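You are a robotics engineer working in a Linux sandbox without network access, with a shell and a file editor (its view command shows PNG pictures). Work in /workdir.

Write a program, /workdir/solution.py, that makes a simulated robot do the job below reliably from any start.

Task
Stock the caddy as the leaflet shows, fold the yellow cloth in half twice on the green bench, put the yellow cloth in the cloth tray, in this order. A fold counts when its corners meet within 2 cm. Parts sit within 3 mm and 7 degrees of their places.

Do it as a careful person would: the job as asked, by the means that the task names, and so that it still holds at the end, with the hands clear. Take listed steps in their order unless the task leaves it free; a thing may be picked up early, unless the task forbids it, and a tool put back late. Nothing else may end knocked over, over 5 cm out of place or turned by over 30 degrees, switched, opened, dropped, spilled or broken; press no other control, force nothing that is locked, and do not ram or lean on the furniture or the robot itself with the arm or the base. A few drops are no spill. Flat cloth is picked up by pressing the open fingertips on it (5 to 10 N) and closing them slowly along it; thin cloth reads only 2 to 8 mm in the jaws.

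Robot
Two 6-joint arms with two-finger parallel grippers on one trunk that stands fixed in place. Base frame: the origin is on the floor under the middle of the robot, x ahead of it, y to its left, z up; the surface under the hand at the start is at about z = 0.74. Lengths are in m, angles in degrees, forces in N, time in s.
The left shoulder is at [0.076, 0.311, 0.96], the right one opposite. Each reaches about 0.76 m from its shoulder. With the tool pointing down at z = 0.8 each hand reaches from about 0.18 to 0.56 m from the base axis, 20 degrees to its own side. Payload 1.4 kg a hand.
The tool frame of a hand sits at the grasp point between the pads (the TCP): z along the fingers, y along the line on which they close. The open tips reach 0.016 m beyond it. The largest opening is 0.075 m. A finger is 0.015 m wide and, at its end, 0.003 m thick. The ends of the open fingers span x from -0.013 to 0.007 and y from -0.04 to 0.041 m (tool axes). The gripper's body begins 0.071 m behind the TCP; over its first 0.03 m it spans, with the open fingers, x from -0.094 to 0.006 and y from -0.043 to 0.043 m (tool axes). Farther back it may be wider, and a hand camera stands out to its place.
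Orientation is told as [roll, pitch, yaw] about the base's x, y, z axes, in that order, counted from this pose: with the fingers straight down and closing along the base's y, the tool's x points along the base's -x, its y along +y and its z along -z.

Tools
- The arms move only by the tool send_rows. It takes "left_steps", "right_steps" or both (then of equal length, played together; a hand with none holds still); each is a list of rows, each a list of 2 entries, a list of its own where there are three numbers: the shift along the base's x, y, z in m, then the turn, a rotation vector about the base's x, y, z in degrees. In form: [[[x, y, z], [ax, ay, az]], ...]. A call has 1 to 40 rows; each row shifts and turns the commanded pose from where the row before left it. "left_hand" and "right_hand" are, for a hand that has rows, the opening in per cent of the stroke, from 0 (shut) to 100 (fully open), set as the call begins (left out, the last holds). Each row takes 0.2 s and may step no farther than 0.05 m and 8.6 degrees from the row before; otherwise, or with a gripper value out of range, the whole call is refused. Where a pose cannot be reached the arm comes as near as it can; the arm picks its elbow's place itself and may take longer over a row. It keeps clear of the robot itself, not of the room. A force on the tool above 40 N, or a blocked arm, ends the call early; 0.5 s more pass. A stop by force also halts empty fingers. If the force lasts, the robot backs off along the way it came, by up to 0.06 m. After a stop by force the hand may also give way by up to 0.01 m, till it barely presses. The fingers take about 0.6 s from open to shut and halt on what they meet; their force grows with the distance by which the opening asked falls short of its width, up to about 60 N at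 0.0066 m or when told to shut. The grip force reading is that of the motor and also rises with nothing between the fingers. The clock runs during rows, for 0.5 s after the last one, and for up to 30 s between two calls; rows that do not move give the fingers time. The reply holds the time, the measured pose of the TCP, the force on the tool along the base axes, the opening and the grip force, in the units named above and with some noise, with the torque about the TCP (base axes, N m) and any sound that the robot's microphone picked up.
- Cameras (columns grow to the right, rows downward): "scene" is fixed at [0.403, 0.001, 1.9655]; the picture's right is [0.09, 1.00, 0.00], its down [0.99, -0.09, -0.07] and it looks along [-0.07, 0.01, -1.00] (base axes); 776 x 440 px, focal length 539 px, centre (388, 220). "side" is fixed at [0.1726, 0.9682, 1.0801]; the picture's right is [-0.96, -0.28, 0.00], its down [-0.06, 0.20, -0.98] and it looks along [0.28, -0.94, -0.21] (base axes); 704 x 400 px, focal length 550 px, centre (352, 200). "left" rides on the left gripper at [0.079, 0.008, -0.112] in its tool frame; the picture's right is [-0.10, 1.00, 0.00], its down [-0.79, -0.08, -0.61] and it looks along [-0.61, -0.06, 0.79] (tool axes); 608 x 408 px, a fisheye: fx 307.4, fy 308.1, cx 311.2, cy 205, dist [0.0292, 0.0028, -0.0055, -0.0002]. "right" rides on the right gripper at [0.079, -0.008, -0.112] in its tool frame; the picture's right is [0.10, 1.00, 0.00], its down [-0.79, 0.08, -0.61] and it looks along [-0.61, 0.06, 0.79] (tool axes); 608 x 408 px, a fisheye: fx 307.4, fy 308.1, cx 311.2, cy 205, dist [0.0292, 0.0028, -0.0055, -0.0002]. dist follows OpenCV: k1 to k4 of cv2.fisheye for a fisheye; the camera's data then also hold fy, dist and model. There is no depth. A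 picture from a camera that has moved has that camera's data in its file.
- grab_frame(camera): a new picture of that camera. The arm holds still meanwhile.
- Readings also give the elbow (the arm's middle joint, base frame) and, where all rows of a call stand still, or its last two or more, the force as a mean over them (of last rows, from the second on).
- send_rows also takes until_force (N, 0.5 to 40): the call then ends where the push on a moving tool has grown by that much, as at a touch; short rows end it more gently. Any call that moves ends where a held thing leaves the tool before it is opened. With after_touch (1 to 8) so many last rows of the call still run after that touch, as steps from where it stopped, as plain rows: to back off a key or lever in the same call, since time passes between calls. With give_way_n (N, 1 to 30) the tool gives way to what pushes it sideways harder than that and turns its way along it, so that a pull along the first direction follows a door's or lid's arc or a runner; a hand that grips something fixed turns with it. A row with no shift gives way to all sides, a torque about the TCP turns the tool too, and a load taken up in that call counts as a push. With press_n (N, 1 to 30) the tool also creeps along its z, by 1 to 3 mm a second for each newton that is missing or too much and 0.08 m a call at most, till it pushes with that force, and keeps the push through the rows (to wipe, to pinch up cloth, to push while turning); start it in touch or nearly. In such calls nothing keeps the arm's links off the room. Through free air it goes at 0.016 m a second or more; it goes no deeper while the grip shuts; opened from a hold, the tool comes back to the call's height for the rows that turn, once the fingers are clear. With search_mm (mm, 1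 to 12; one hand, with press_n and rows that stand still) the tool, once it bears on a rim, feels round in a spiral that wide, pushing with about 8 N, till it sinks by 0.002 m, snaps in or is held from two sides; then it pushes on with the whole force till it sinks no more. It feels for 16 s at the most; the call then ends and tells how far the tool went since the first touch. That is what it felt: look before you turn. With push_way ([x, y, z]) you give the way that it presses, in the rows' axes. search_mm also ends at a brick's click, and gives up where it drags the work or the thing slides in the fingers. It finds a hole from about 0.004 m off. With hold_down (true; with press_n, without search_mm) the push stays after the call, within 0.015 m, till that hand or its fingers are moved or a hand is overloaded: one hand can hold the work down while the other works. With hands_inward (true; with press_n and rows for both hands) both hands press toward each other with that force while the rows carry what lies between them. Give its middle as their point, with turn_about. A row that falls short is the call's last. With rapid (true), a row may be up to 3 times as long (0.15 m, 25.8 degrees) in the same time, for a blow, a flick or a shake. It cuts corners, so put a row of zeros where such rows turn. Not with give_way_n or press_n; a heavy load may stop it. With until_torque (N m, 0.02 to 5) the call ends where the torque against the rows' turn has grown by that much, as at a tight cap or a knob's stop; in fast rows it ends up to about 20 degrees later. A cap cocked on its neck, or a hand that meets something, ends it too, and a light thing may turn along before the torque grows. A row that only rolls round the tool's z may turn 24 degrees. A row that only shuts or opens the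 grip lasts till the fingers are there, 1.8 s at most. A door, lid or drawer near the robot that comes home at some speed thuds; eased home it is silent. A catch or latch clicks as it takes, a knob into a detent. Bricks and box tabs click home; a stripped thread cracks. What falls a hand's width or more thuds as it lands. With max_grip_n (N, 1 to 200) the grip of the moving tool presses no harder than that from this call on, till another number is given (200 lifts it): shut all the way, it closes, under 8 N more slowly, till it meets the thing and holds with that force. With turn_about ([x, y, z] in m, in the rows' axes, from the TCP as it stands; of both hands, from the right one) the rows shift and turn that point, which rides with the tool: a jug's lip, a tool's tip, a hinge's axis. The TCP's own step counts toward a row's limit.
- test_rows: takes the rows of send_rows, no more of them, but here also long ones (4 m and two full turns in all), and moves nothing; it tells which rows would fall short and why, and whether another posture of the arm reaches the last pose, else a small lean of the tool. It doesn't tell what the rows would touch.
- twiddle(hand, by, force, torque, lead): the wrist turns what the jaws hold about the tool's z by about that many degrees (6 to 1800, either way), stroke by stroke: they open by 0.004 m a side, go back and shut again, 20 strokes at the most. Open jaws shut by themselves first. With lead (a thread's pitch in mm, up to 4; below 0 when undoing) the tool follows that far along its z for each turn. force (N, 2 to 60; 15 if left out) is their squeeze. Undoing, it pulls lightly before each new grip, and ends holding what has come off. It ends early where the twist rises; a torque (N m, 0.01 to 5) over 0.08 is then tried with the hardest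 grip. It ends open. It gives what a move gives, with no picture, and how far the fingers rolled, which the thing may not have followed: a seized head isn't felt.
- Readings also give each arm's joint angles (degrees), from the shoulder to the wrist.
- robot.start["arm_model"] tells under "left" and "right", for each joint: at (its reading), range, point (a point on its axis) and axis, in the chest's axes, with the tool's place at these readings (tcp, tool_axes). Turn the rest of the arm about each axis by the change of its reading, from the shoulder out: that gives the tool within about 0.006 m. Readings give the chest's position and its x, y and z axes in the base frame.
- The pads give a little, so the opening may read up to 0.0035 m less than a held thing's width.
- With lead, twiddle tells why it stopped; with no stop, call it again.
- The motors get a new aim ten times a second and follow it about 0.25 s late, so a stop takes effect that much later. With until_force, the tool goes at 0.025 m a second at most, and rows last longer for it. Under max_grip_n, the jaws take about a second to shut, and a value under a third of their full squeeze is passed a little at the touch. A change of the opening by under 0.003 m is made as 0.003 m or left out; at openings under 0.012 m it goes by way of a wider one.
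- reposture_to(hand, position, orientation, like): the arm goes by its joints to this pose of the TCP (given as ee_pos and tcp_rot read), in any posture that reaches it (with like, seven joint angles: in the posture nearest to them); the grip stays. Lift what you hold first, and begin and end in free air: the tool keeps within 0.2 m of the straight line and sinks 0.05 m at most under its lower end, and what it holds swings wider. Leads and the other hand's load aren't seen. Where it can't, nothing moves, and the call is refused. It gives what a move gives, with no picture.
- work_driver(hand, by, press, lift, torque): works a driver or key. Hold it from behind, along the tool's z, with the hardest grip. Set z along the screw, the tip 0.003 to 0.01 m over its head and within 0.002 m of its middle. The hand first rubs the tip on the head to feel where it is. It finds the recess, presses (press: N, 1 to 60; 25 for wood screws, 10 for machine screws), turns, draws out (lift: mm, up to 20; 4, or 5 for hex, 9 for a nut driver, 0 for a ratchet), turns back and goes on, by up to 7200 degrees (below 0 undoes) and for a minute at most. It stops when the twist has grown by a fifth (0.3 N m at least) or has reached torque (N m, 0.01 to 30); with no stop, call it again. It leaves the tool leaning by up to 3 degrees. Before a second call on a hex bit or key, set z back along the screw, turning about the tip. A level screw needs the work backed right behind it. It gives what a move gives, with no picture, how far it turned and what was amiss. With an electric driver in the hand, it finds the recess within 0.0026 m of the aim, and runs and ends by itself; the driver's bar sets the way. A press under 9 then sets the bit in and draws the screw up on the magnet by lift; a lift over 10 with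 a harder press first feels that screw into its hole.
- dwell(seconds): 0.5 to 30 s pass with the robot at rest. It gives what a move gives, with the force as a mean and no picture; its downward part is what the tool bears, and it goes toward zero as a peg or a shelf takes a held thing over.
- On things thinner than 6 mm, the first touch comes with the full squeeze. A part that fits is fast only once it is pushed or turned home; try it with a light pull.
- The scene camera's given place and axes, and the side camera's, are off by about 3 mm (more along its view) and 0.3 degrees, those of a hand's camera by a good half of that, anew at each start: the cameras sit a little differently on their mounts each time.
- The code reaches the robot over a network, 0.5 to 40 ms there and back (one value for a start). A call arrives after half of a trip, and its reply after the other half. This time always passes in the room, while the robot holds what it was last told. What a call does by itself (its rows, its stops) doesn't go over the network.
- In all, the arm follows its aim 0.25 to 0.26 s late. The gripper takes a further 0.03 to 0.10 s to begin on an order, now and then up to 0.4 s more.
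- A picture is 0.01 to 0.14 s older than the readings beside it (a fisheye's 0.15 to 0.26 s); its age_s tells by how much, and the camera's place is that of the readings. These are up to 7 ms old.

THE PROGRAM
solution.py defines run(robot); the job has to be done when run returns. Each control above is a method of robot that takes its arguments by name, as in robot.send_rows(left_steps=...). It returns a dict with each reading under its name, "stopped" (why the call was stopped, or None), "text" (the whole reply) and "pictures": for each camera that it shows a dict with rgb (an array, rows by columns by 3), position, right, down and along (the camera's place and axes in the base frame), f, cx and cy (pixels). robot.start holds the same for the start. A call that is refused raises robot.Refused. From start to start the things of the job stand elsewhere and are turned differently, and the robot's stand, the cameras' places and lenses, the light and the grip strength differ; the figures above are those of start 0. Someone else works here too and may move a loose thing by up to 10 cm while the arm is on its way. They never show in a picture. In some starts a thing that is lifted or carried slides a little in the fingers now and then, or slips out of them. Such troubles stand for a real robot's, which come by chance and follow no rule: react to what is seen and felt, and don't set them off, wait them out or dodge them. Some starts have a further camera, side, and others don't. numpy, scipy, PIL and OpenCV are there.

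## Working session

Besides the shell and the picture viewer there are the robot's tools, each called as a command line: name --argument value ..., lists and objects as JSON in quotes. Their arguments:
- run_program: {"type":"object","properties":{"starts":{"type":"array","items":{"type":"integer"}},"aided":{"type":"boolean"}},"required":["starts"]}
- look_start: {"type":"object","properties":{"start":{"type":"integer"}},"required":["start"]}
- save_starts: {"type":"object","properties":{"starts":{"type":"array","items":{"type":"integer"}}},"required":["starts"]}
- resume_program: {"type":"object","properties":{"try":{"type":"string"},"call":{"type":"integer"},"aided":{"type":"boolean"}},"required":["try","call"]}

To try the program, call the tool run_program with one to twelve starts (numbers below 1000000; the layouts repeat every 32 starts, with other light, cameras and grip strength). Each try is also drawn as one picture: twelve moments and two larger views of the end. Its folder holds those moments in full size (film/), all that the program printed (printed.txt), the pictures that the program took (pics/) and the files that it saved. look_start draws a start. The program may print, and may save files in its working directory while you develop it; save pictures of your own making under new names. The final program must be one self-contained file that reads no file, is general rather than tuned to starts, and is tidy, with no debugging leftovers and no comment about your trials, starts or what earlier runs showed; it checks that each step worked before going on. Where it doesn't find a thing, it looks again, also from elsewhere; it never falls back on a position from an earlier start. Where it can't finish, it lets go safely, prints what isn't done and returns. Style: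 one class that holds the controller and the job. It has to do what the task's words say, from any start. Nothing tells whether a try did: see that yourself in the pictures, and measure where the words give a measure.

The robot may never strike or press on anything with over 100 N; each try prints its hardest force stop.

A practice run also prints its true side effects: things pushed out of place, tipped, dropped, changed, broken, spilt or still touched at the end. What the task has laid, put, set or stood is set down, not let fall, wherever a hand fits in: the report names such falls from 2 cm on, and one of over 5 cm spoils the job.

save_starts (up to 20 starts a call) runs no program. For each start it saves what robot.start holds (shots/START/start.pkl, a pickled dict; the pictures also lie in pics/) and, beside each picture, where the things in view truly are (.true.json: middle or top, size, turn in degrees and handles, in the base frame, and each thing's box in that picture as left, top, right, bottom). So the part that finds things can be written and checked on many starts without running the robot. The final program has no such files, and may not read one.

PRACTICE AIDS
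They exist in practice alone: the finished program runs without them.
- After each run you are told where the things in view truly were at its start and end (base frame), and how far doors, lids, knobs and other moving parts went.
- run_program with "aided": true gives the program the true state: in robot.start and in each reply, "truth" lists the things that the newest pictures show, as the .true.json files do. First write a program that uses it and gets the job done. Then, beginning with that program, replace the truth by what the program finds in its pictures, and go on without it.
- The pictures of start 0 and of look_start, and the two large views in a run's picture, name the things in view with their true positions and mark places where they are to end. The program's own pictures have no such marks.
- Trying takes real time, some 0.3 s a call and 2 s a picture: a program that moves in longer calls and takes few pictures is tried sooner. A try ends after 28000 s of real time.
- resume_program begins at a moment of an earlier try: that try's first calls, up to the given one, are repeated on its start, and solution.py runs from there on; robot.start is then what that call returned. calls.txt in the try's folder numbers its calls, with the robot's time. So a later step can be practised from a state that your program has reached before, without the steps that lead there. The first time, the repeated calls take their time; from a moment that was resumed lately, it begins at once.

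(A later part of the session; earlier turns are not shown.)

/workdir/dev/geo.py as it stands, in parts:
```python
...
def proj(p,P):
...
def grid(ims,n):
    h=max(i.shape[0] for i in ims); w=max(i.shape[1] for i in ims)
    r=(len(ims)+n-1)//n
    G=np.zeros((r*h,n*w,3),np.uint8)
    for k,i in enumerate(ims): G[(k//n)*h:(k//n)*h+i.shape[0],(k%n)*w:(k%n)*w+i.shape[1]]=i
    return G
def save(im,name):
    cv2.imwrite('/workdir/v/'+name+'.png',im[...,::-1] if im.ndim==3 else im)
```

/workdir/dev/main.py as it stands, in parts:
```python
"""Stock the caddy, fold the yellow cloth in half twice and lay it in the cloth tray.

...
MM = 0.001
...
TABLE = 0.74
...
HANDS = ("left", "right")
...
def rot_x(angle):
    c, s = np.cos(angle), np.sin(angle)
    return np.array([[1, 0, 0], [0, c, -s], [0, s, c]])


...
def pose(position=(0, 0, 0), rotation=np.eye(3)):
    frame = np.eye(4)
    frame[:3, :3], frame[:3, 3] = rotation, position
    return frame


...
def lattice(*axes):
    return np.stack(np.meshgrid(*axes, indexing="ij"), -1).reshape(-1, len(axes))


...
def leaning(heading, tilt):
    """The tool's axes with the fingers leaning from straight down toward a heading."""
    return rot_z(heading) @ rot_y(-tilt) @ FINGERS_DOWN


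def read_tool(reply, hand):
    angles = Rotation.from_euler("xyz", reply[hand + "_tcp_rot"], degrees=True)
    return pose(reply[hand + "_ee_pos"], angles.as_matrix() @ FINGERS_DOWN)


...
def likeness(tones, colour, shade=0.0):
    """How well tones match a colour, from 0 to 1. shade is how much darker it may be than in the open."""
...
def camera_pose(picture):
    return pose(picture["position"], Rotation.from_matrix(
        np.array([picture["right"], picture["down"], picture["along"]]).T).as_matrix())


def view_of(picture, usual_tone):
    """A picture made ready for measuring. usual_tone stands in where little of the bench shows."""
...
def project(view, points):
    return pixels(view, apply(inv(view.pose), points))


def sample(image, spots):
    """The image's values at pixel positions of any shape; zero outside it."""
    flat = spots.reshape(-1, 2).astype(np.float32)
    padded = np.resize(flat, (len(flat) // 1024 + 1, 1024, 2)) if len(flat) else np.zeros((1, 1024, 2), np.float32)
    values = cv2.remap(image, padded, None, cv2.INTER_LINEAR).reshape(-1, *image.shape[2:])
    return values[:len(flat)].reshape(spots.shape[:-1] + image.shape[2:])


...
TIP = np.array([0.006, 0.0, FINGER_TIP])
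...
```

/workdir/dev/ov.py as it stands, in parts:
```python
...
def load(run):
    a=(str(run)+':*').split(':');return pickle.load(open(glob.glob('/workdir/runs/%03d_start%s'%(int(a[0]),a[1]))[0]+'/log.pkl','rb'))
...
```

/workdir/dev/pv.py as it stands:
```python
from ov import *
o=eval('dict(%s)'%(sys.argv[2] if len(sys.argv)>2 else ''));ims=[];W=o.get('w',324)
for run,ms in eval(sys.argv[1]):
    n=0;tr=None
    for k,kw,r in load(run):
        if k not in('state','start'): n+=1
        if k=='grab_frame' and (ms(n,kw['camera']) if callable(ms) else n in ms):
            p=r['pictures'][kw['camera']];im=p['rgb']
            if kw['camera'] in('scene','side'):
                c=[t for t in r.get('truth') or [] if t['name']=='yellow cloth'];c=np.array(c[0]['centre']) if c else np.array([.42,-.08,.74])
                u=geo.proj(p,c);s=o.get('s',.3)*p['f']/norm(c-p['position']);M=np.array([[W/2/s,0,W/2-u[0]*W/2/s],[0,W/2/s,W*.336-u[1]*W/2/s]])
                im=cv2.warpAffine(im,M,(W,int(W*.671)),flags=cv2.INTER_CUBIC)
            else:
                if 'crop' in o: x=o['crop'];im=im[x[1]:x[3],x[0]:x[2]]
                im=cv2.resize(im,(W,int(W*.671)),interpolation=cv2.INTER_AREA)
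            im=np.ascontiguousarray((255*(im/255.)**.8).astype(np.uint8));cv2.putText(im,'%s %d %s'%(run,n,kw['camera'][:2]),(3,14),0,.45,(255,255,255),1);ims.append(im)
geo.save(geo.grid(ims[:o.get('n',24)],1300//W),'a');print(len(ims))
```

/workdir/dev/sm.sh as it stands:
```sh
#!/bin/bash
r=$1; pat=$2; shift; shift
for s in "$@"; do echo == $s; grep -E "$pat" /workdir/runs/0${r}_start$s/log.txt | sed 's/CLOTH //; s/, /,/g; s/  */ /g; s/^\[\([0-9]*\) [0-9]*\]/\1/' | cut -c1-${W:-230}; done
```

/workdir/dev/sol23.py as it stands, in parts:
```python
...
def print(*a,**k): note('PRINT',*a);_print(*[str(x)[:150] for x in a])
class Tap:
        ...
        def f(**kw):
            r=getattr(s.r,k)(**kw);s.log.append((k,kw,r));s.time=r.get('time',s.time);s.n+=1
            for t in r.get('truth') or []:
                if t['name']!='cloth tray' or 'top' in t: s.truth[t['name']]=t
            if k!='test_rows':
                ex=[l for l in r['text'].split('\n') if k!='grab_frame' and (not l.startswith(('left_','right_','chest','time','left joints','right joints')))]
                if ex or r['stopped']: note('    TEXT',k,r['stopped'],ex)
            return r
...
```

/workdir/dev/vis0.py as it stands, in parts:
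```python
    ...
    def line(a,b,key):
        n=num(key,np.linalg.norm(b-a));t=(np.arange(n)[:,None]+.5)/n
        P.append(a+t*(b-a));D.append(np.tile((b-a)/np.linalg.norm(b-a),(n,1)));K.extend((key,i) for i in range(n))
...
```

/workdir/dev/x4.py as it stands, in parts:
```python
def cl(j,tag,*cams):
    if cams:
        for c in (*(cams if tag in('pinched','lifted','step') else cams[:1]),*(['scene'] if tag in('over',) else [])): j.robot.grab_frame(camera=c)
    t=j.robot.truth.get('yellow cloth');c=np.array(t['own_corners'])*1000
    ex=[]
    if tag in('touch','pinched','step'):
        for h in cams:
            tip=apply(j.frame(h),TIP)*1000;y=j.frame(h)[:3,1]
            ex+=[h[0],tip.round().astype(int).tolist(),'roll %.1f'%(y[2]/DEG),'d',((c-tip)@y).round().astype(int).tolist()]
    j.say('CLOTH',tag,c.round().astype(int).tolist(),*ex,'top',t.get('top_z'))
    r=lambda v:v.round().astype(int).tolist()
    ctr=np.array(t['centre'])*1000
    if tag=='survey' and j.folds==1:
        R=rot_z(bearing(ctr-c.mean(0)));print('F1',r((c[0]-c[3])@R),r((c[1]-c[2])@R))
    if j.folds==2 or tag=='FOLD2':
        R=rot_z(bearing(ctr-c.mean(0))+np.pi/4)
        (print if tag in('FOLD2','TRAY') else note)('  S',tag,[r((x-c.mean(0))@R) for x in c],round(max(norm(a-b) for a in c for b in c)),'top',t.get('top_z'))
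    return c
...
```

```bash
cd /workdir/dev; ls ../runs | tail -15; W=190 ./sm.sh 32 "CLOTH (touch|step|pinched|lifted|laid)|PINCH" 3 35 10 | cut -c1-190
```

```text
030_start58
030_start61
030_start7
032_start10
032_start106
032_start131
032_start138
032_start163
032_start170
032_start3
032_start35
032_start42
032_start67
032_start74
032_start99
== 3
37 touch [[286,161,741],[330,-125,741],[619,-86,741],[579,209,741]] l [439,173,743] roll 0.2 d [-153,-149,142,144] r [477,-97,744] roll -0.4 d [153,149,-142,-144] top 0.747
40 step [[290,164,741],[338,-130,741],[619,-86,741],[574,210,741]] l [438,174,743] roll 0.2 d [-148,-142,142,139] r [478,-98,744] roll -0.7 d [149,143,-141,-138] top 0.753
43 step [[295,164,741],[344,-130,741],[614,-87,741],[568,209,741]] l [438,175,743] roll 0.3 d [-143,-137,136,133] r [479,-99,744] roll -0.8 d [146,138,-136,-131] top 0.756
46 step [[299,165,741],[348,-130,741],[611,-87,741],[564,208,741]] l [438,176,743] roll 0.2 d [-139,-132,134,130] r [479,-100,743] roll -0.8 d [142,134,-133,-126] top 0.755
49 step [[303,166,741],[351,-129,741],[608,-88,741],[561,208,741]] l [438,176,743] roll 0.3 d [-135,-130,130,126] r [479,-100,743] roll -0.8 d [138,131,-129,-123] top 0.755
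51 PINCH left soft 2.5 firm 2.1 [ 0.9 -1.9 14.8] right soft 2.7 firm 2.3 [ 1.5 2.7 13.2]
53 pinched [[305,166,741],[356,-129,741],[603,-92,741],[565,205,741]] l [438,176,743] roll 0.2 d [-133,-125,125,130] r [479,-101,743] roll -0.8 d [136,126,-124,-126] top 0.759
58 lifted [[504,202,761],[542,-92,756],[557,-100,780],[525,196,766]] top 0.907
61 laid [[444,192,741],[527,-94,742],[512,-108,743],[480,187,741]] top 0.759
87 touch [[325,89,741],[609,92,741],[627,76,743],[333,93,754]] l [472,75,742] roll 0.2 d [-147,137,155,-139] r [467,-42,745] roll -0.5 d [147,-137,-155,139] top 0.759
90 step [[331,84,741],[601,97,741],[618,82,743],[339,89,754]] l [472,75,742] roll 0.2 d [-141,129,146,-133] r [469,-43,745] roll -0.9 d [143,-126,-144,135] top 0.759
93 step [[337,83,741],[596,95,741],[613,80,743],[345,89,754]] l [472,75,742] roll 0.2 d [-135,124,141,-127] r [469,-43,745] roll -0.9 d [137,-121,-139,129] top 0.76
== 35
37 touch [[291,161,741],[334,-130,741],[622,-89,741],[584,205,741]] l [438,177,739] roll -0.2 d [-148,-146,145,148] r [477,-94,745] roll -0.3 d [148,147,-144,-149] top 0.745
40 step [[295,164,741],[342,-131,741],[621,-89,741],[579,207,741]] l [438,178,739] roll -0.2 d [-144,-139,143,144] r [479,-95,745] roll -0.5 d [146,140,-142,-142] top 0.753
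43 step [[300,164,741],[349,-131,741],[617,-89,741],[573,207,741]] l [437,179,739] roll -0.3 d [-138,-132,140,138] r [481,-95,745] roll -0.9 d [143,136,-136,-133] top 0.757
46 step [[305,165,741],[354,-130,741],[614,-89,741],[568,206,741]] l [437,180,739] roll -0.3 d [-133,-127,137,133] r [481,-96,745] roll -0.9 d [139,131,-132,-127] top 0.757
49 step [[308,166,741],[356,-129,741],[612,-89,741],[564,207,741]] l [438,180,739] roll -0.3 d [-130,-125,134,129] r [482,-96,745] roll -0.9 d [137,129,-130,-123] top 0.757
51 PINCH left soft 2.6 firm 2.3 [-1.2 -2.5 10.7] right soft 11.0 firm 8.1 [-2.8 1. 13.7]
53 pinched [[330,177,741],[356,-120,741],[611,-90,741],[565,206,741]] l [437,180,739] roll -0.3 d [-107,-124,133,130] r [482,-96,745] roll -0.9 d [114,128,-129,-123] top 0.757
58 lifted [[502,207,777],[566,-83,756],[581,-95,775],[526,197,772]] top 0.91
61 laid [[461,205,741],[533,-86,742],[519,-103,743],[477,192,741]] top 0.763
89 touch [[319,111,741],[614,106,742],[631,88,742],[336,122,741]] l [469,104,739] roll -0.2 d [-150,145,163,-134] r [465,-17,744] roll -0.4 d [154,-141,-159,137] top 0.754
92 step [[325,110,741],[606,110,742],[623,93,742],[342,121,741]] l [468,105,739] roll -0.3 d [-143,137,155,-127] r [465,-17,744] roll -0.3 d [147,-133,-151,131] top 0.755
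95 step [[332,110,741],[600,111,742],[617,94,742],[348,120,741]] l [468,105,739] roll -0.4 d [-136,132,150,-120] r [464,-17,744] roll -0.3 d [140,-127,-145,125] top 0.758
== 10
37 touch [[331,32,741],[322,-261,741],[614,-271,741],[626,27,741]] l [484,16,741] roll 0.3 d [-154,-153,139,141] r [473,-261,740] roll 0.3 d [154,151,-142,-141] top 0.745
40 step [[332,33,741],[326,-264,741],[608,-272,741],[619,28,741]] l [481,18,741] roll -0.3 d [-150,-147,135,137] r [472,-262,740] roll 0.4 d [152,146,-136,-135] top 0.752
43 step [[336,33,741],[331,-265,741],[603,-271,741],[613,28,741]] l [481,18,741] roll -0.3 d [-146,-142,130,131] r [472,-262,740] roll 0.5 d [148,140,-132,-129] top 0.754
46 step [[340,33,741],[335,-266,741],[599,-271,741],[610,28,741]] l [481,18,740] roll -0.2 d [-142,-137,127,129] r [472,-262,740] roll 0.5 d [144,136,-128,-126] top 0.755
```

```bash
cd /workdir/dev; python pv.py "[('32:3',[42,45,48,52,43,46,49,53]),('32:35',[42,45,48,52,43,46,49,53]),('32:3',[57,58,61]),('32:35',[57,58,61])]" "w=324,crop=(180,70,430,238)"
```

```text
22
```

View /workdir/v/a.png

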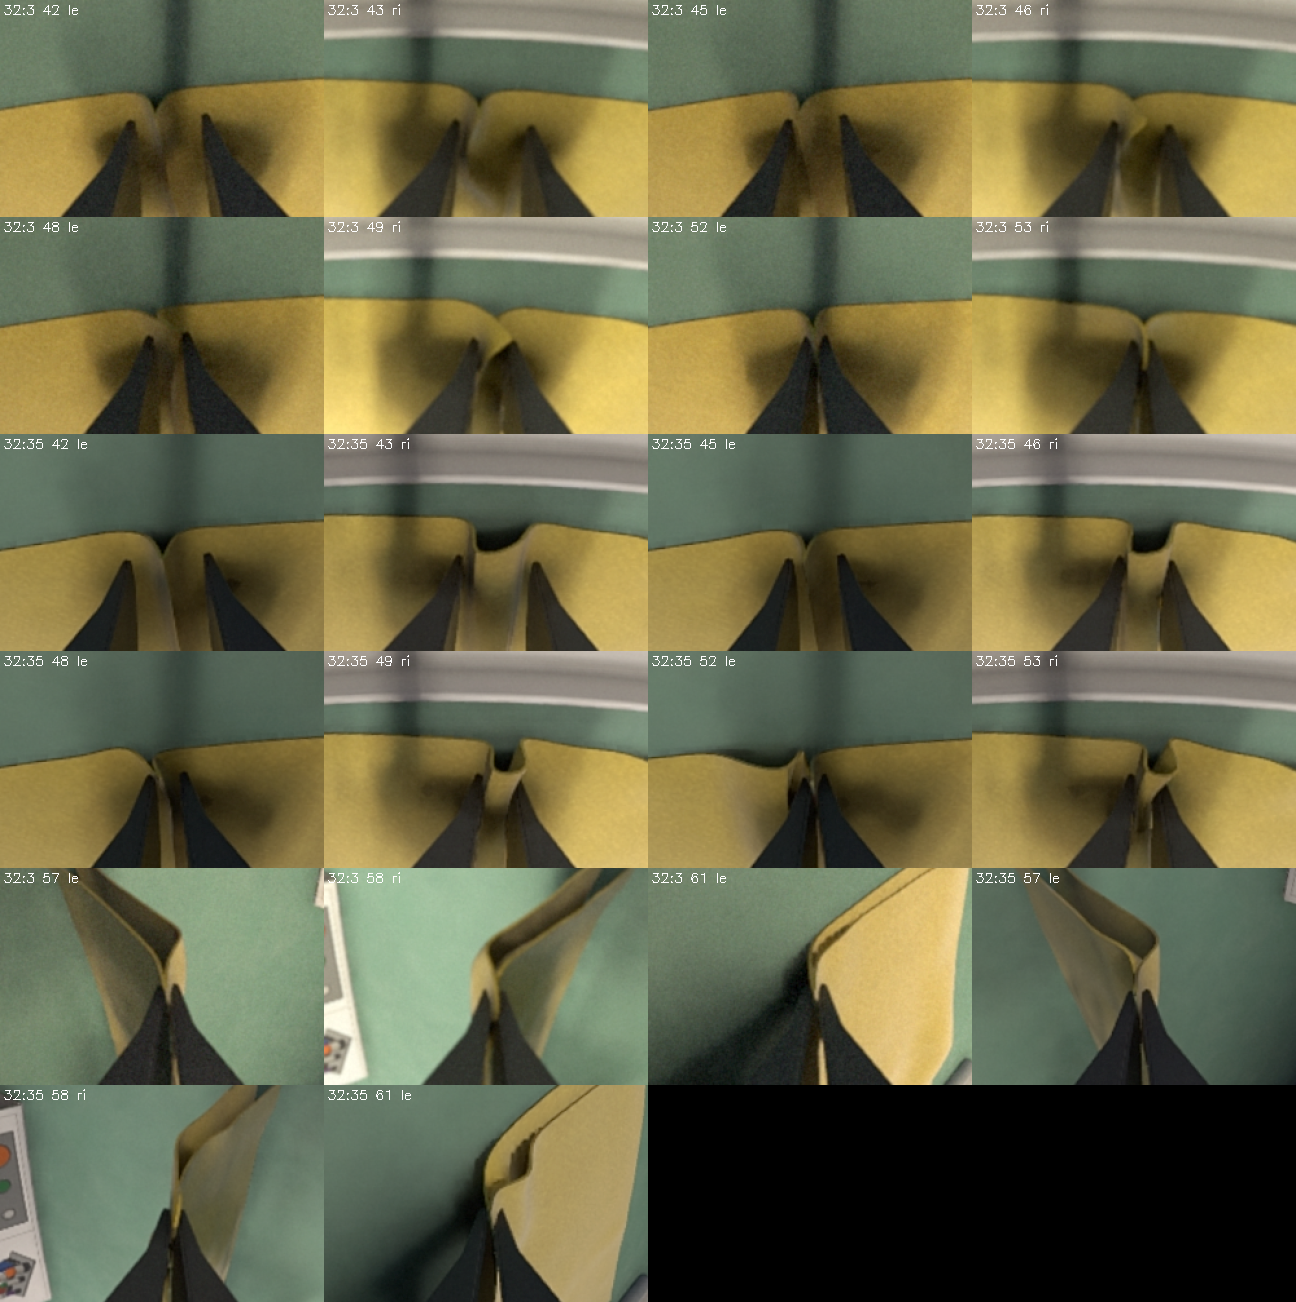

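```bash
cd /workdir/dev; cat ov.py | head -30; python - <<'E'
from ov import *
import main
ims=[]
for run,calls in (('32:3',[23,35,40]),('32:35',[23,35,40])):
    n=0
    for k,kw,r in load(run):
        if k not in('state','start'): n+=1
        if k=='grab_frame' and n in calls:
            im=r['pictures'][kw['camera']]['rgb']
            if kw['camera']=='scene': im=im[140:360,250:550]
            ims.append(cv2.resize(im,(432,290),interpolation=cv2.INTER_CUBIC));print(n,kw)
geo.save(geo.grid(ims,3),'a')
E
W=190 ./sm.sh 32 "SIGHT|CLOTH survey|touch" 3 35 | head -24
```

```text
from main import *;import geo,sys,glob,pickle
def load(run):
    a=(str(run)+':*').split(':');return pickle.load(open(glob.glob('/workdir/runs/%03d_start%s'%(int(a[0]),a[1]))[0]+'/log.pkl','rb'))
def looks(log):
    out=[];n=0
    for k,kw,r in log:
        if k not in('state','start'): n+=1
        if k=='grab_frame': pic=r['pictures'][kw['camera']];tr=r.get('truth');m=n
        if k=='state': out.append((m,pic,kw,tr))
    return out
def draw(pic,st,k=1,dots=True,crop=None):
    v=view_of(pic,np.array([-.2,-.18,4.6],np.float32));v.pose=st['eye'];c=st['camera']
    if c in HANDS:
        own=hand_hulls(st['gap'][c]);mask_out(v,[apply(st['frames'][c],h) for h in own[:1]+own[3:]]+([] if st['leaflet'] is None else [st['leaflet']]))
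    im=cv2.resize((255*(pic['rgb']/255.)**.8).astype(np.uint8),None,fx=k,fy=k,interpolation=cv2.INTER_CUBIC)
    if dots:
        m=cv2.resize(v.clear,None,fx=k,fy=k,interpolation=cv2.INTER_NEAREST);im[cv2.morphologyEx(m,cv2.MORPH_GRADIENT,np.ones((2,2)))>0]=(255,0,255)
        B={n:(KINDS[n],f) for n,f in st['frames'].items() if n in KINDS}
        for n,(kd,f) in B.items():
            for u in visible_edges(v,kd,f,[b for m,b in B.items() if m!=n])[1]: cv2.circle(im,tuple(np.round((u+.5)*k-.5).astype(int)),0 if k<2 else 1,(0,255,255) if n in st['seen'] else (255,80,80),-1)
    if crop: im=im[int(crop[1]*k):int(crop[3]*k),int(crop[0]*k):int(crop[2]*k)]
    return im
if __name__=='__main__':
    L={m:(p,st) for m,p,st,tr in looks(load(sys.argv[1]))};ims=[];o=eval('dict(%s)'%(sys.argv[3] if len(sys.argv)>3 else ''));cols=o.pop('cols',2)
    for m in eval(sys.argv[2]):
        if m not in L: continue
        im=np.ascontiguousarray(draw(*L[m],**o));cv2.putText(im,str(m),(3,14),0,.5,(255,255,255),1);ims.append(im)
    g=geo.grid(ims,cols)
    if g.shape[1]>1300: g=cv2.resize(g,None,fx=1300/g.shape[1],fy=1300/g.shape[1],interpolation=cv2.INTER_AREA)
    geo.save(g,'a')
23 {'camera': 'scene'}
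40 {'camera': 'right'}
23 {'camera': 'scene'}
40 {'camera': 'right'}
== 3
10 SIGHT scene 8 [ 320.7 -119.1] [ 622.9 -106.3] [629. 161.8] [326.1 182.6]
12 SIGHT right 5 [ 320.7 -118.9] [ 622.5 -104. ] [629.5 162.2] [326.2 182.6]
14 SIGHT right 5 [ 319.4 -118.6] [ 620.6 -108.1] [628.8 161.6] [325.2 182.7]
16 SIGHT scene 8 [ 320.4 -119.5] [ 622. -106.4] [627.7 161. ] [325. 182.7]
16 survey [[326,181,741],[321,-115,741],[617,-104,741],[622,163,741]] top 0.765
23 SIGHT scene 8 [ 331.5 -130. ] [626.2 -89.7] [586.6 209. ] [288. 163.1]
23 survey [[286,161,741],[331,-125,741],[619,-87,741],[579,209,741]] top 0.747
27 SIGHT left 4 [ 331.4 -130.5] [626.3 -90. ] [584.8 208.3] [288.4 161.4]
28 SIGHT right 4 [ 331. -129.9] [624.8 -89.4] [585. 208.5] [288.5 161.7]
30 SIGHT left 4 [ 331.1 -129.9] [624.9 -89.5] [584.7 207.8] [288.5 161.8]
31 SIGHT right 4 [ 330.9 -130.1] [624.3 -89.1] [584.8 207.9] [288.5 161.9]
33 SIGHT left 4 [ 330.9 -130.2] [624.4 -89.1] [584.4 207.4] [288.3 161.9]
34 SIGHT right 4 [ 330.8 -130.4] [623.9 -89. ] [584.5 207.4] [288.3 161.9]
37 touch [[286,161,741],[330,-125,741],[619,-86,741],[579,209,741]] l [439,173,743] roll 0.2 d [-153,-149,142,144] r [477,-97,744] roll -0.4 d [153,149,-142,-144] top 0.747
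66 SIGHT scene 8 [328.6 165.5] [ 392. -127.3] [ 533.3 -109.2] [478.7 197.9]
66 survey [[444,190,741],[532,-91,743],[517,-107,744],[479,186,741]] top 0.767
73 SIGHT scene 8 [317.4 -51.8] [620.2 -62.5] [630.2 82.9] [322.4 98.1]
73 survey [[323,89,741],[608,91,741],[626,75,743],[332,95,756]] top 0.761
77 SIGHT left 8 [324.7 -47.4] [619.7 -62.2] [629.1 80.3] [316.4 95.2]
78 SIGHT right 8 [326.9 -50. ] [617.4 -62.1] [629.1 81.3] [316.2 96.6]
80 SIGHT left 8 [330. -47.4] [617.5 -62.7] [628.7 81.4] [313.7 95. ]
81 SIGHT right 8 [331.2 -48.9] [615.4 -63.3] [627.6 82.5] [314.1 95.4]
83 SIGHT left 7 [331.9 -48.3] [615.6 -63.7] [627. 82.3] [313.9 94.3]
```

View /workdir/v/a.png

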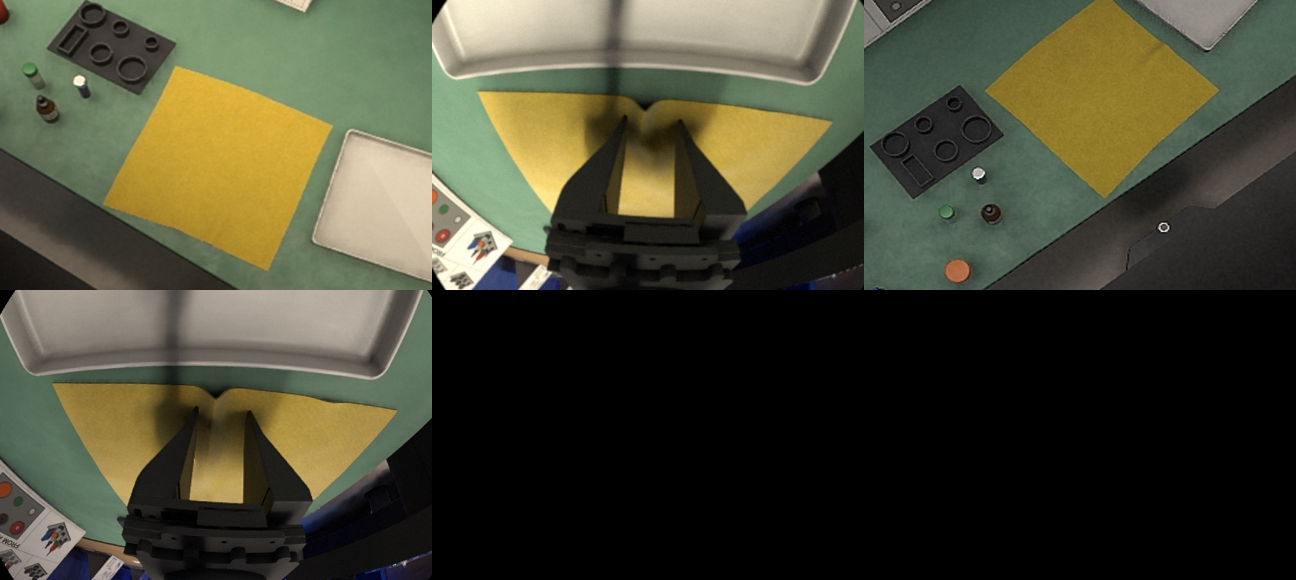

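```bash
cd /workdir/dev; cat > rect.py <<'E'
from ov import *
ims=[]
for run,calls in eval(sys.argv[1]):
    n=0
    for k,kw,r in load(run):
        if k not in('state','start'): n+=1
        if k=='grab_frame' and n in calls:
            p=r['pictures'][kw['camera']];c=np.array([t for t in r['truth'] if t['name']=='yellow cloth'][0]['own_corners'])
            u=np.array([geo.proj(p,x) for x in c],np.float32);S=256
            M=cv2.getPerspectiveTransform(u,np.float32([[16,S-16],[S-16,S-16],[S-16,16],[16,16]]))
            im=cv2.warpPerspective(cv2.GaussianBlur(p['rgb'].astype(np.float32),(0,0),.6),M,(S,S),flags=cv2.INTER_CUBIC)[...,:2].sum(2)
            g=np.clip(128+900*(im/np.median(im)-1),0,255).astype(np.uint8);g=np.ascontiguousarray(np.dstack([g]*3))
            cv2.putText(g,'%s %d'%(run,n),(20,34),0,.45,(255,60,60),1);ims.append(g)
geo.save(geo.grid(ims,5),'a')
E
python rect.py "[('32:3',[16,23]),('32:35',[16,23]),('32:67',[23]),('32:99',[23]),('32:131',[23]),('32:163',[23]),('32:10',[16,23]),('32:42',[23]),('32:74',[23]),('32:106',[23]),('32:138',[23]),('32:170',[23]),('30:19',[16,23]),('30:26',[16,23]),('30:7',[16])]"
```

```text
(no output)
```

View /workdir/v/a.png

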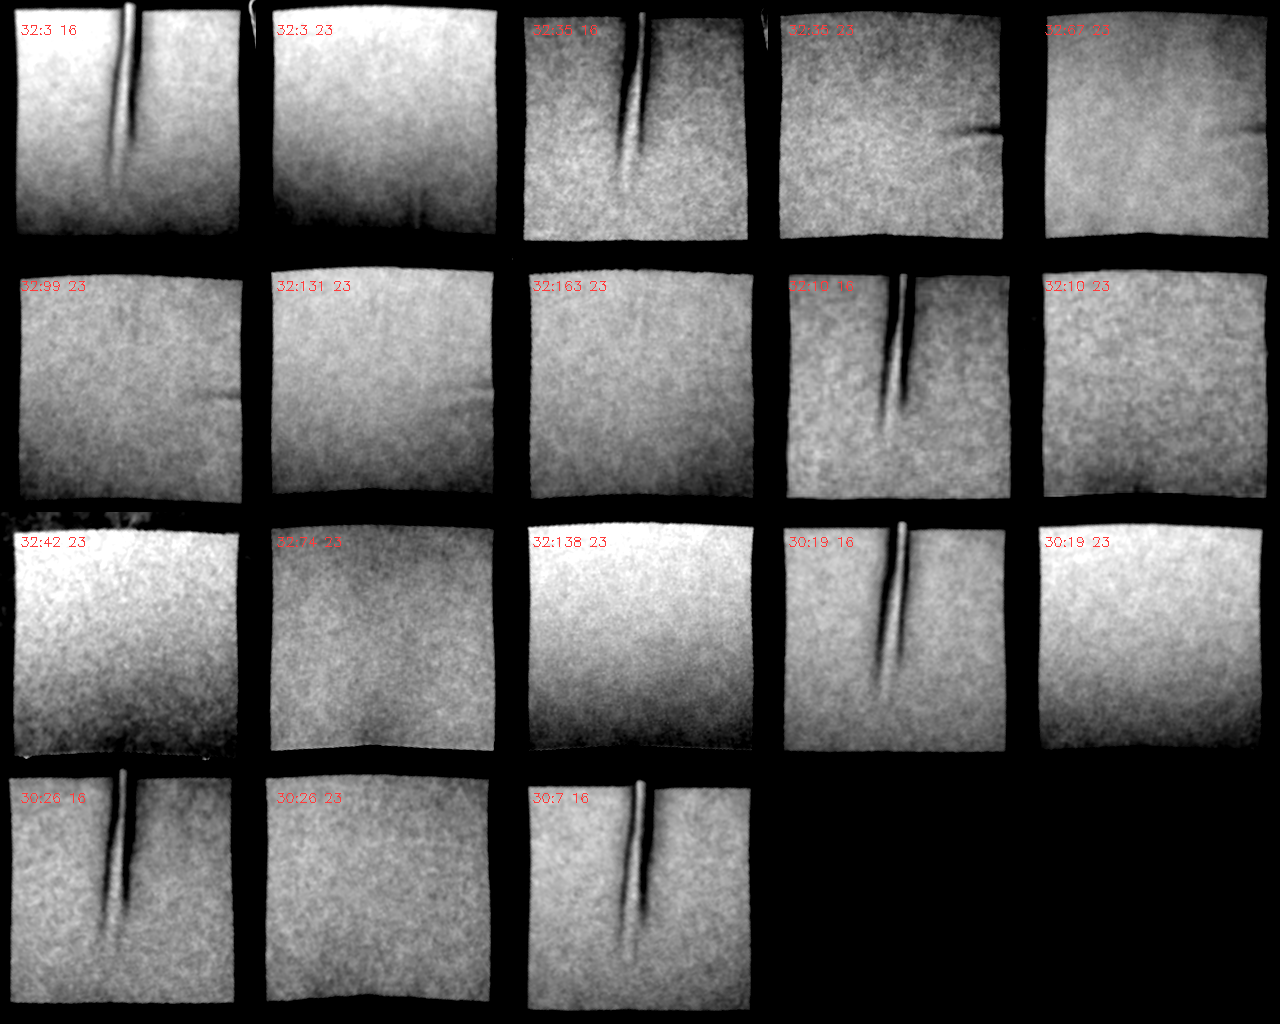

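```bash
cd /workdir/dev; cat > aim.py <<'E'
from ov import *
np.set_printoptions(precision=1,suppress=True,linewidth=200)
def outline(pic,hand,mount,tilt,roll=0):
    v=view_of(pic,np.array([-.2,-.18,4.6],np.float32))
    tool=pose((0,0,TABLE+1.5*MM),rot_x(roll)@leaning(0,tilt))@pose(-TIP);v.pose=tool@mount
    xs,ys=np.arange(-.04,.06,.0005),np.arange(-.18,.18,.0005);pl=lattice(xs,ys,[TABLE+MM]).reshape(len(xs),len(ys),3)
    u=project(v,pl);return sample(likeness(v.tones,'yellow',.8).astype(np.float32),u)>.5,sample(pic['rgb'],u),xs,ys
ims=[]
for run,calls in eval(sys.argv[1]):
    log=load(run);st=log[0][2];n=0
    mounts={h:inv(read_tool(st,h))@camera_pose(st['pictures'][h]) for h in HANDS}
    for k,kw,r in log:
        if k not in('state','start'): n+=1
        if k=='state': last=kw
        if k=='grab_frame' and n in calls:
            h=kw['camera'];p=r['pictures'][h];f=last['frames'][h];tilt=np.arccos(-f[2,2]);mount=inv(f)@last['eye'] if last['camera']==h else mounts[h]
            m,im,xs,ys=outline(p,h,mounts[h],tilt)
            c=np.array([t for t in r['truth'] if t['name']=='yellow cloth'][0]['own_corners']);L=norm(c[0]-c[3] if h=='left' else c[1]-c[2])
            m=cv2.morphologyEx(m.astype(np.uint8),cv2.MORPH_OPEN,np.ones((3,3)));i,j=np.nonzero(m)
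            a=np.argmax(ys[j]-xs[i]*.6);b=np.argmax(-ys[j]-xs[i]*.6)
            s=1 if h=='left' else -1   # toward far
            print(run,n,h[0],'corners',np.array([ys[j[a]],xs[i[a]],ys[j[b]],xs[i[b]]])*1000,'len %.1f true %.1f'%((ys[j[a]]-ys[j[b]])*1000,L*1000),'aim toward far %.1f'%(-s*(ys[j[a]]+ys[j[b]])/2*1000))
            im=np.ascontiguousarray(im[:140]);cv2.line(im,(360,0),(360,140),(255,0,0));cv2.putText(im,'%s %d %s'%(run,n,h),(3,14),0,.45,(255,255,255),1);ims.append(im[:,35:-35])
geo.save(geo.grid(ims,2),'a')
E
python aim.py "[('32:3',[37,39,40,42,43]),('32:35',[37,39,40,42,43]),('32:10',[37,39,40,42,43])]"
```

```text
32:3 37 l corners [ 143.   -17.5 -148.   -10.5] len 291.0 true 296.9 aim toward far 2.5
32:3 39 l corners [ 138.5  -18.  -144.   -12. ] len 282.5 true 287.7 aim toward far 2.7
32:3 40 r corners [ 146.  -16. -133.  -15.] len 279.0 true 284.4 aim toward far 6.5
32:3 42 l corners [ 132.5  -17.5 -138.5  -10.5] len 271.0 true 276.7 aim toward far 3.0
32:3 43 r corners [ 142.   -15.  -128.5  -13. ] len 270.5 true 273.4 aim toward far 6.8
32:35 37 l corners [ 150.   -11.5 -150.5   -8. ] len 300.5 true 296.3 aim toward far 0.2
32:35 39 l corners [ 145.5  -12.  -147.    -7.5] len 292.5 true 287.2 aim toward far 0.7
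32:35 40 r corners [ 140.5  -17.  -127.   -13.5] len 267.5 true 282.1 aim toward far 6.8
32:35 42 l corners [ 139.5  -12.5 -141.    -7.5] len 280.5 true 276.4 aim toward far 0.7
32:35 43 r corners [ 135.5  -16.  -122.   -12. ] len 257.5 true 271.3 aim toward far 6.8
32:10 37 l corners [ 143.5  -18.  -157.5   -9.5] len 301.0 true 295.0 aim toward far 7.0
32:10 39 l corners [ 142.   -15.  -151.   -11.5] len 293.0 true 287.0 aim toward far 4.5
32:10 40 r corners [ 147.5  -13.5 -145.5   -9. ] len 293.0 true 282.1 aim toward far 1.0
32:10 42 l corners [ 137.   -14.5 -143.5  -11.5] len 280.5 true 277.0 aim toward far 3.2
32:10 43 r corners [ 141.5  -14.  -140.    -8.5] len 281.5 true 272.1 aim toward far 0.8
```

View /workdir/v/a.png

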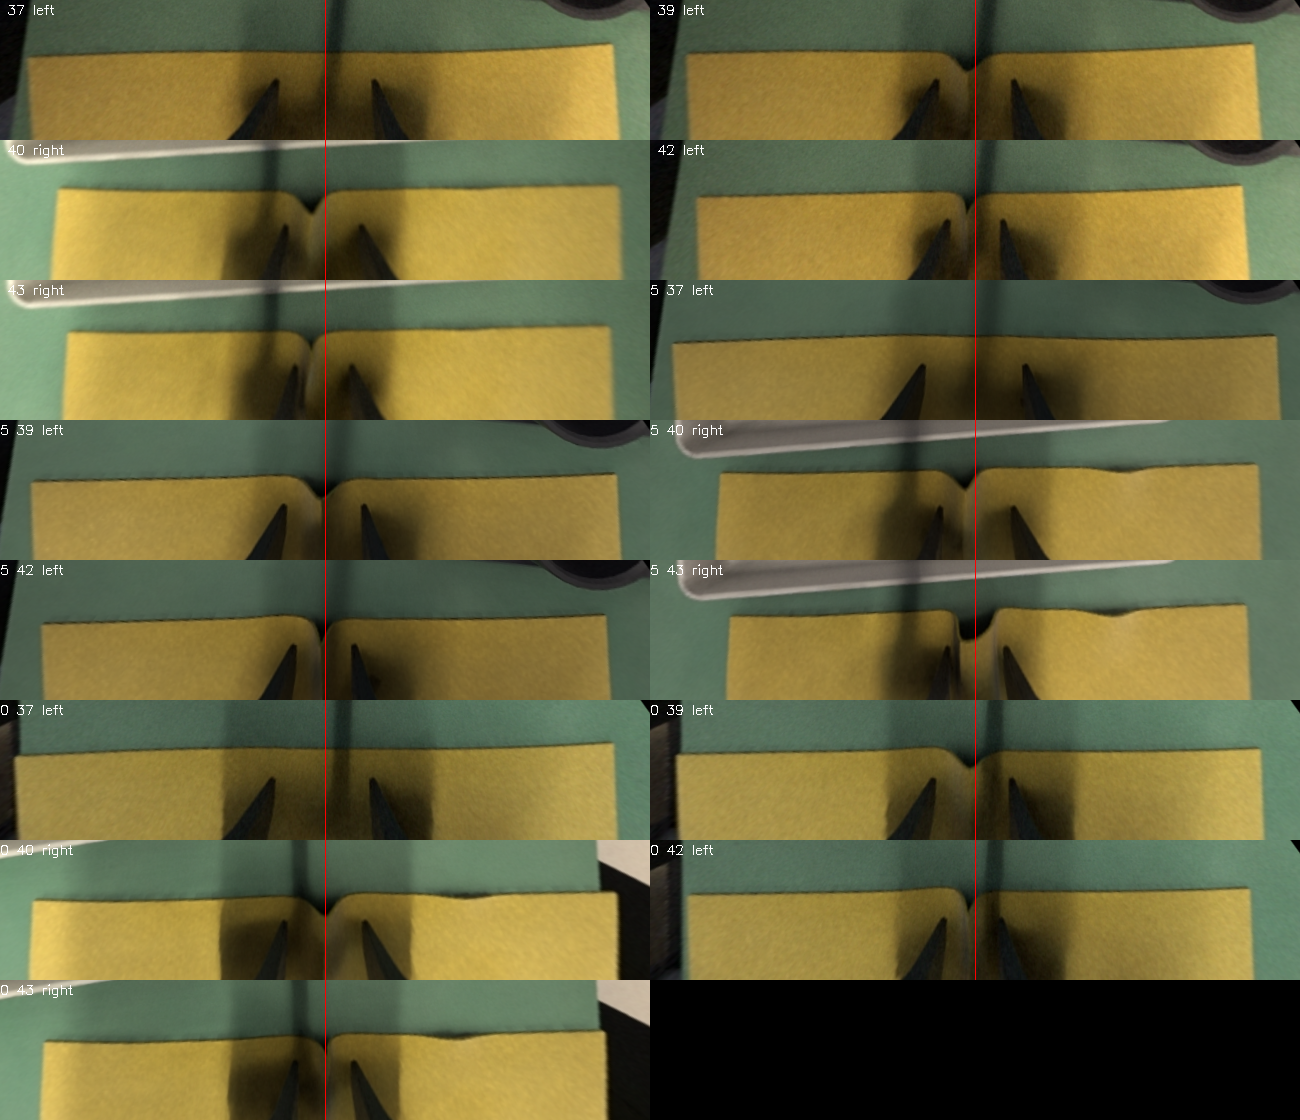

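```bash
cd /workdir/dev; for s in 67 42 138 99; do W=200 ./sm.sh 32 "CLOTH|PINCH|PLAN3" $s | tail -14; done; python pv.py "[('32:67',range(95,120)),('32:42',range(96,120)),('32:138',range(99,122))]" "w=260,s=.16" 
```

```text
75 touch [[328,104,741],[624,92,741],[624,90,743],[328,104,743]] l [470,78,743] roll -0.3 d [-143,153,153,-143] r [468,-37,743] roll -0.4 d [146,-151,-151,146] top 0.748
77 PINCH left soft 15.4 firm 6.0 [-1. -2.7 14.5] right soft 13.9 firm 5.3 [-0.5 1.7 16.3]
79 pinched [[345,103,741],[611,93,741],[611,91,743],[345,102,743]] l [473,82,742] roll -0.1 d [-128,138,138,-128] r [468,-39,742] roll -0.2 d [128,-138,-138,128] top 0.761
84 lifted [[514,54,755],[524,49,758],[529,54,765],[512,52,756]] top 0.907
87 laid [[485,62,743],[488,58,745],[486,62,746],[481,60,741]] top 0.76
92 FOLD2 [[486,62,743],[488,58,745],[486,62,746],[482,61,741]] top 0.76
92 PLAN3 2.1 (3,0,2,24,35,-77)
101 touch [[486,62,743],[488,58,745],[486,62,746],[482,61,741]] r [351,-16,746] roll -6.7 d [-133,-135,-133,-129] top 0.76
103 PINCH right soft 12.5 firm 9.1 [-1.8 0.4 15.2]
104 pinched [[478,61,743],[480,57,745],[474,61,746],[473,59,741]] r [348,-13,745] roll -6.1 d [-129,-131,-125,-124] top 0.763
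107 lifted [[364,41,785],[370,38,785],[388,61,816],[360,28,784]] top 0.951
110 over [[614,-294,787],[611,-299,787],[633,-324,818],[596,-292,786]] top 0.954
112 laid [[611,-290,745],[611,-295,747],[639,-255,745],[594,-286,745]] top 0.78
117 TRAY [[611,-291,745],[611,-296,747],[639,-256,745],[594,-287,745]] top 0.767
76 touch [[335,-18,741],[630,-37,741],[630,-39,743],[337,-15,742]] l [486,-43,747] roll 0.3 d [-152,143,143,-150] r [475,-159,746] roll -0.3 d [151,-145,-145,149] top 0.748
78 PINCH left soft 17.8 firm 2.9 [ 1.3 -2.1 17.9] right soft 14.6 firm 4.4 [-0.8 1.4 15.6]
80 pinched [[349,-20,741],[612,-33,741],[612,-36,743],[351,-18,742]] l [485,-43,747] roll 0.3 d [-138,126,126,-136] r [475,-160,746] roll -0.4 d [136,-127,-127,134] top 0.76
85 lifted [[527,3,753],[544,6,759],[546,6,763],[521,5,755]] top 0.909
88 laid [[498,6,743],[498,7,744],[496,7,746],[488,7,741]] top 0.759
93 FOLD2 [[498,6,743],[498,7,744],[496,7,746],[489,7,741]] top 0.763
93 PLAN3 4.6 (3,-8,2,36,35,-85)
102 touch [[498,6,743],[498,7,744],[496,7,746],[489,7,741]] r [356,-56,745] roll -6.8 d [-132,-132,-130,-122] top 0.76
104 PINCH right soft 4.8 firm 3.2 [-2.7 -3.1 15.1]
105 pinched [[487,11,743],[485,13,746],[477,18,747],[478,13,741]] r [357,-53,744] roll -7.0 d [-120,-118,-110,-111] top 0.78
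108 lifted [[342,26,800],[346,22,800],[385,19,828],[339,19,799]] top 0.953
111 over [[639,-486,790],[637,-490,791],[647,-524,824],[640,-483,795]] top 0.947
113 laid [[640,-486,747],[637,-487,750],[666,-454,748],[640,-478,745]] top 0.784
118 TRAY [[640,-486,747],[637,-488,750],[666,-455,745],[639,-479,745]] top 0.767
77 touch [[331,-1,741],[628,-10,741],[628,-12,743],[332,0,742]] l [481,-23,744] roll -0.1 d [-150,147,147,-149] r [477,-141,745] roll -0.0 d [152,-145,-146,151] top 0.747
81 PINCH left soft 3.4 firm 3.4 [-1.2 1.2 6.8] right soft 3.0 firm 3.0 [ 0.9 -0.8 9.3]
83 pinched [[348,1,741],[611,-10,741],[611,-12,743],[348,1,743]] l [482,-26,747] roll 0.3 d [-135,129,129,-135] r [479,-139,746] roll -0.8 d [136,-127,-127,136] top 0.76
88 lifted [[531,32,758],[551,33,763],[551,26,769],[515,33,764]] top 0.907
91 laid [[502,23,741],[503,20,745],[495,21,746],[484,30,741]] top 0.768
96 FOLD2 [[503,22,741],[505,20,745],[497,22,746],[485,30,741]] top 0.764
96 PLAN3 4.5 (3,-8,2,36,35,-85)
105 touch [[503,23,741],[505,20,745],[498,22,746],[485,30,741]] r [355,-39,743] roll -5.8 d [-138,-141,-134,-120] top 0.764
107 PINCH right soft 2.3 firm 1.9 [-1.6 -1.5 15.2]
108 pinched [[501,22,741],[502,20,745],[495,22,746],[484,30,741]] r [360,-37,742] roll -6.9 d [-132,-134,-127,-114] top 0.763
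111 lifted [[395,-51,741],[398,-55,744],[370,26,790],[313,14,788]] top 0.94
114 over [[546,-372,745],[496,-418,745],[613,-522,785],[612,-503,781]] top 0.94
116 laid [[556,-371,745],[497,-415,748],[642,-478,747],[619,-460,745]] top 0.796
121 TRAY [[556,-371,745],[497,-415,748],[642,-478,748],[619,-460,745]] top 0.797
75 touch [[324,105,741],[618,87,741],[626,73,743],[332,103,743]] l [470,81,744] roll -0.2 d [-147,148,156,-139] r [461,-46,740] roll 0.3 d [149,-146,-155,141] top 0.752
77 PINCH left soft 10.5 firm 3.9 [-0.3 -2.3 17.1] right soft 2.1 firm 1.8 [ 0.2 3.3 14. ]
79 pinched [[340,102,741],[602,87,742],[603,78,743],[355,103,742]] l [470,81,744] roll -0.2 d [-131,132,133,-116] r [462,-47,740] roll 0.2 d [134,-129,-130,119] top 0.759
84 lifted [[517,61,756],[531,55,757],[535,46,763],[514,61,773]] top 0.906
87 laid [[484,63,742],[485,65,744],[483,61,745],[462,68,741]] top 0.767
92 FOLD2 [[486,61,742],[488,63,744],[486,59,746],[465,67,741]] top 0.767
92 PLAN3 2.0 (3,0,2,24,35,-74)
101 touch [[486,61,742],[488,63,744],[486,59,746],[465,67,741]] r [344,-9,744] roll -6.1 d [-136,-138,-136,-114] top 0.766
103 PINCH right soft 3.3 firm 3.0 [-2.3 -1.5 16.2]
104 pinched [[487,20,742],[490,21,744],[487,20,746],[469,33,741]] r [349,-6,744] roll -7.3 d [-134,-138,-135,-116] top 0.772
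107 lifted [[348,63,800],[368,20,800],[382,31,815],[338,61,810]] top 0.959
110 over [[617,-292,799],[584,-329,799],[604,-329,815],[618,-280,810]] top 0.96
112 laid [[624,-289,745],[576,-305,750],[594,-287,748],[620,-257,745]] top 0.78
117 TRAY [[624,-289,745],[576,-307,750],[593,-290,748],[620,-258,745]] top 0.771
30
```

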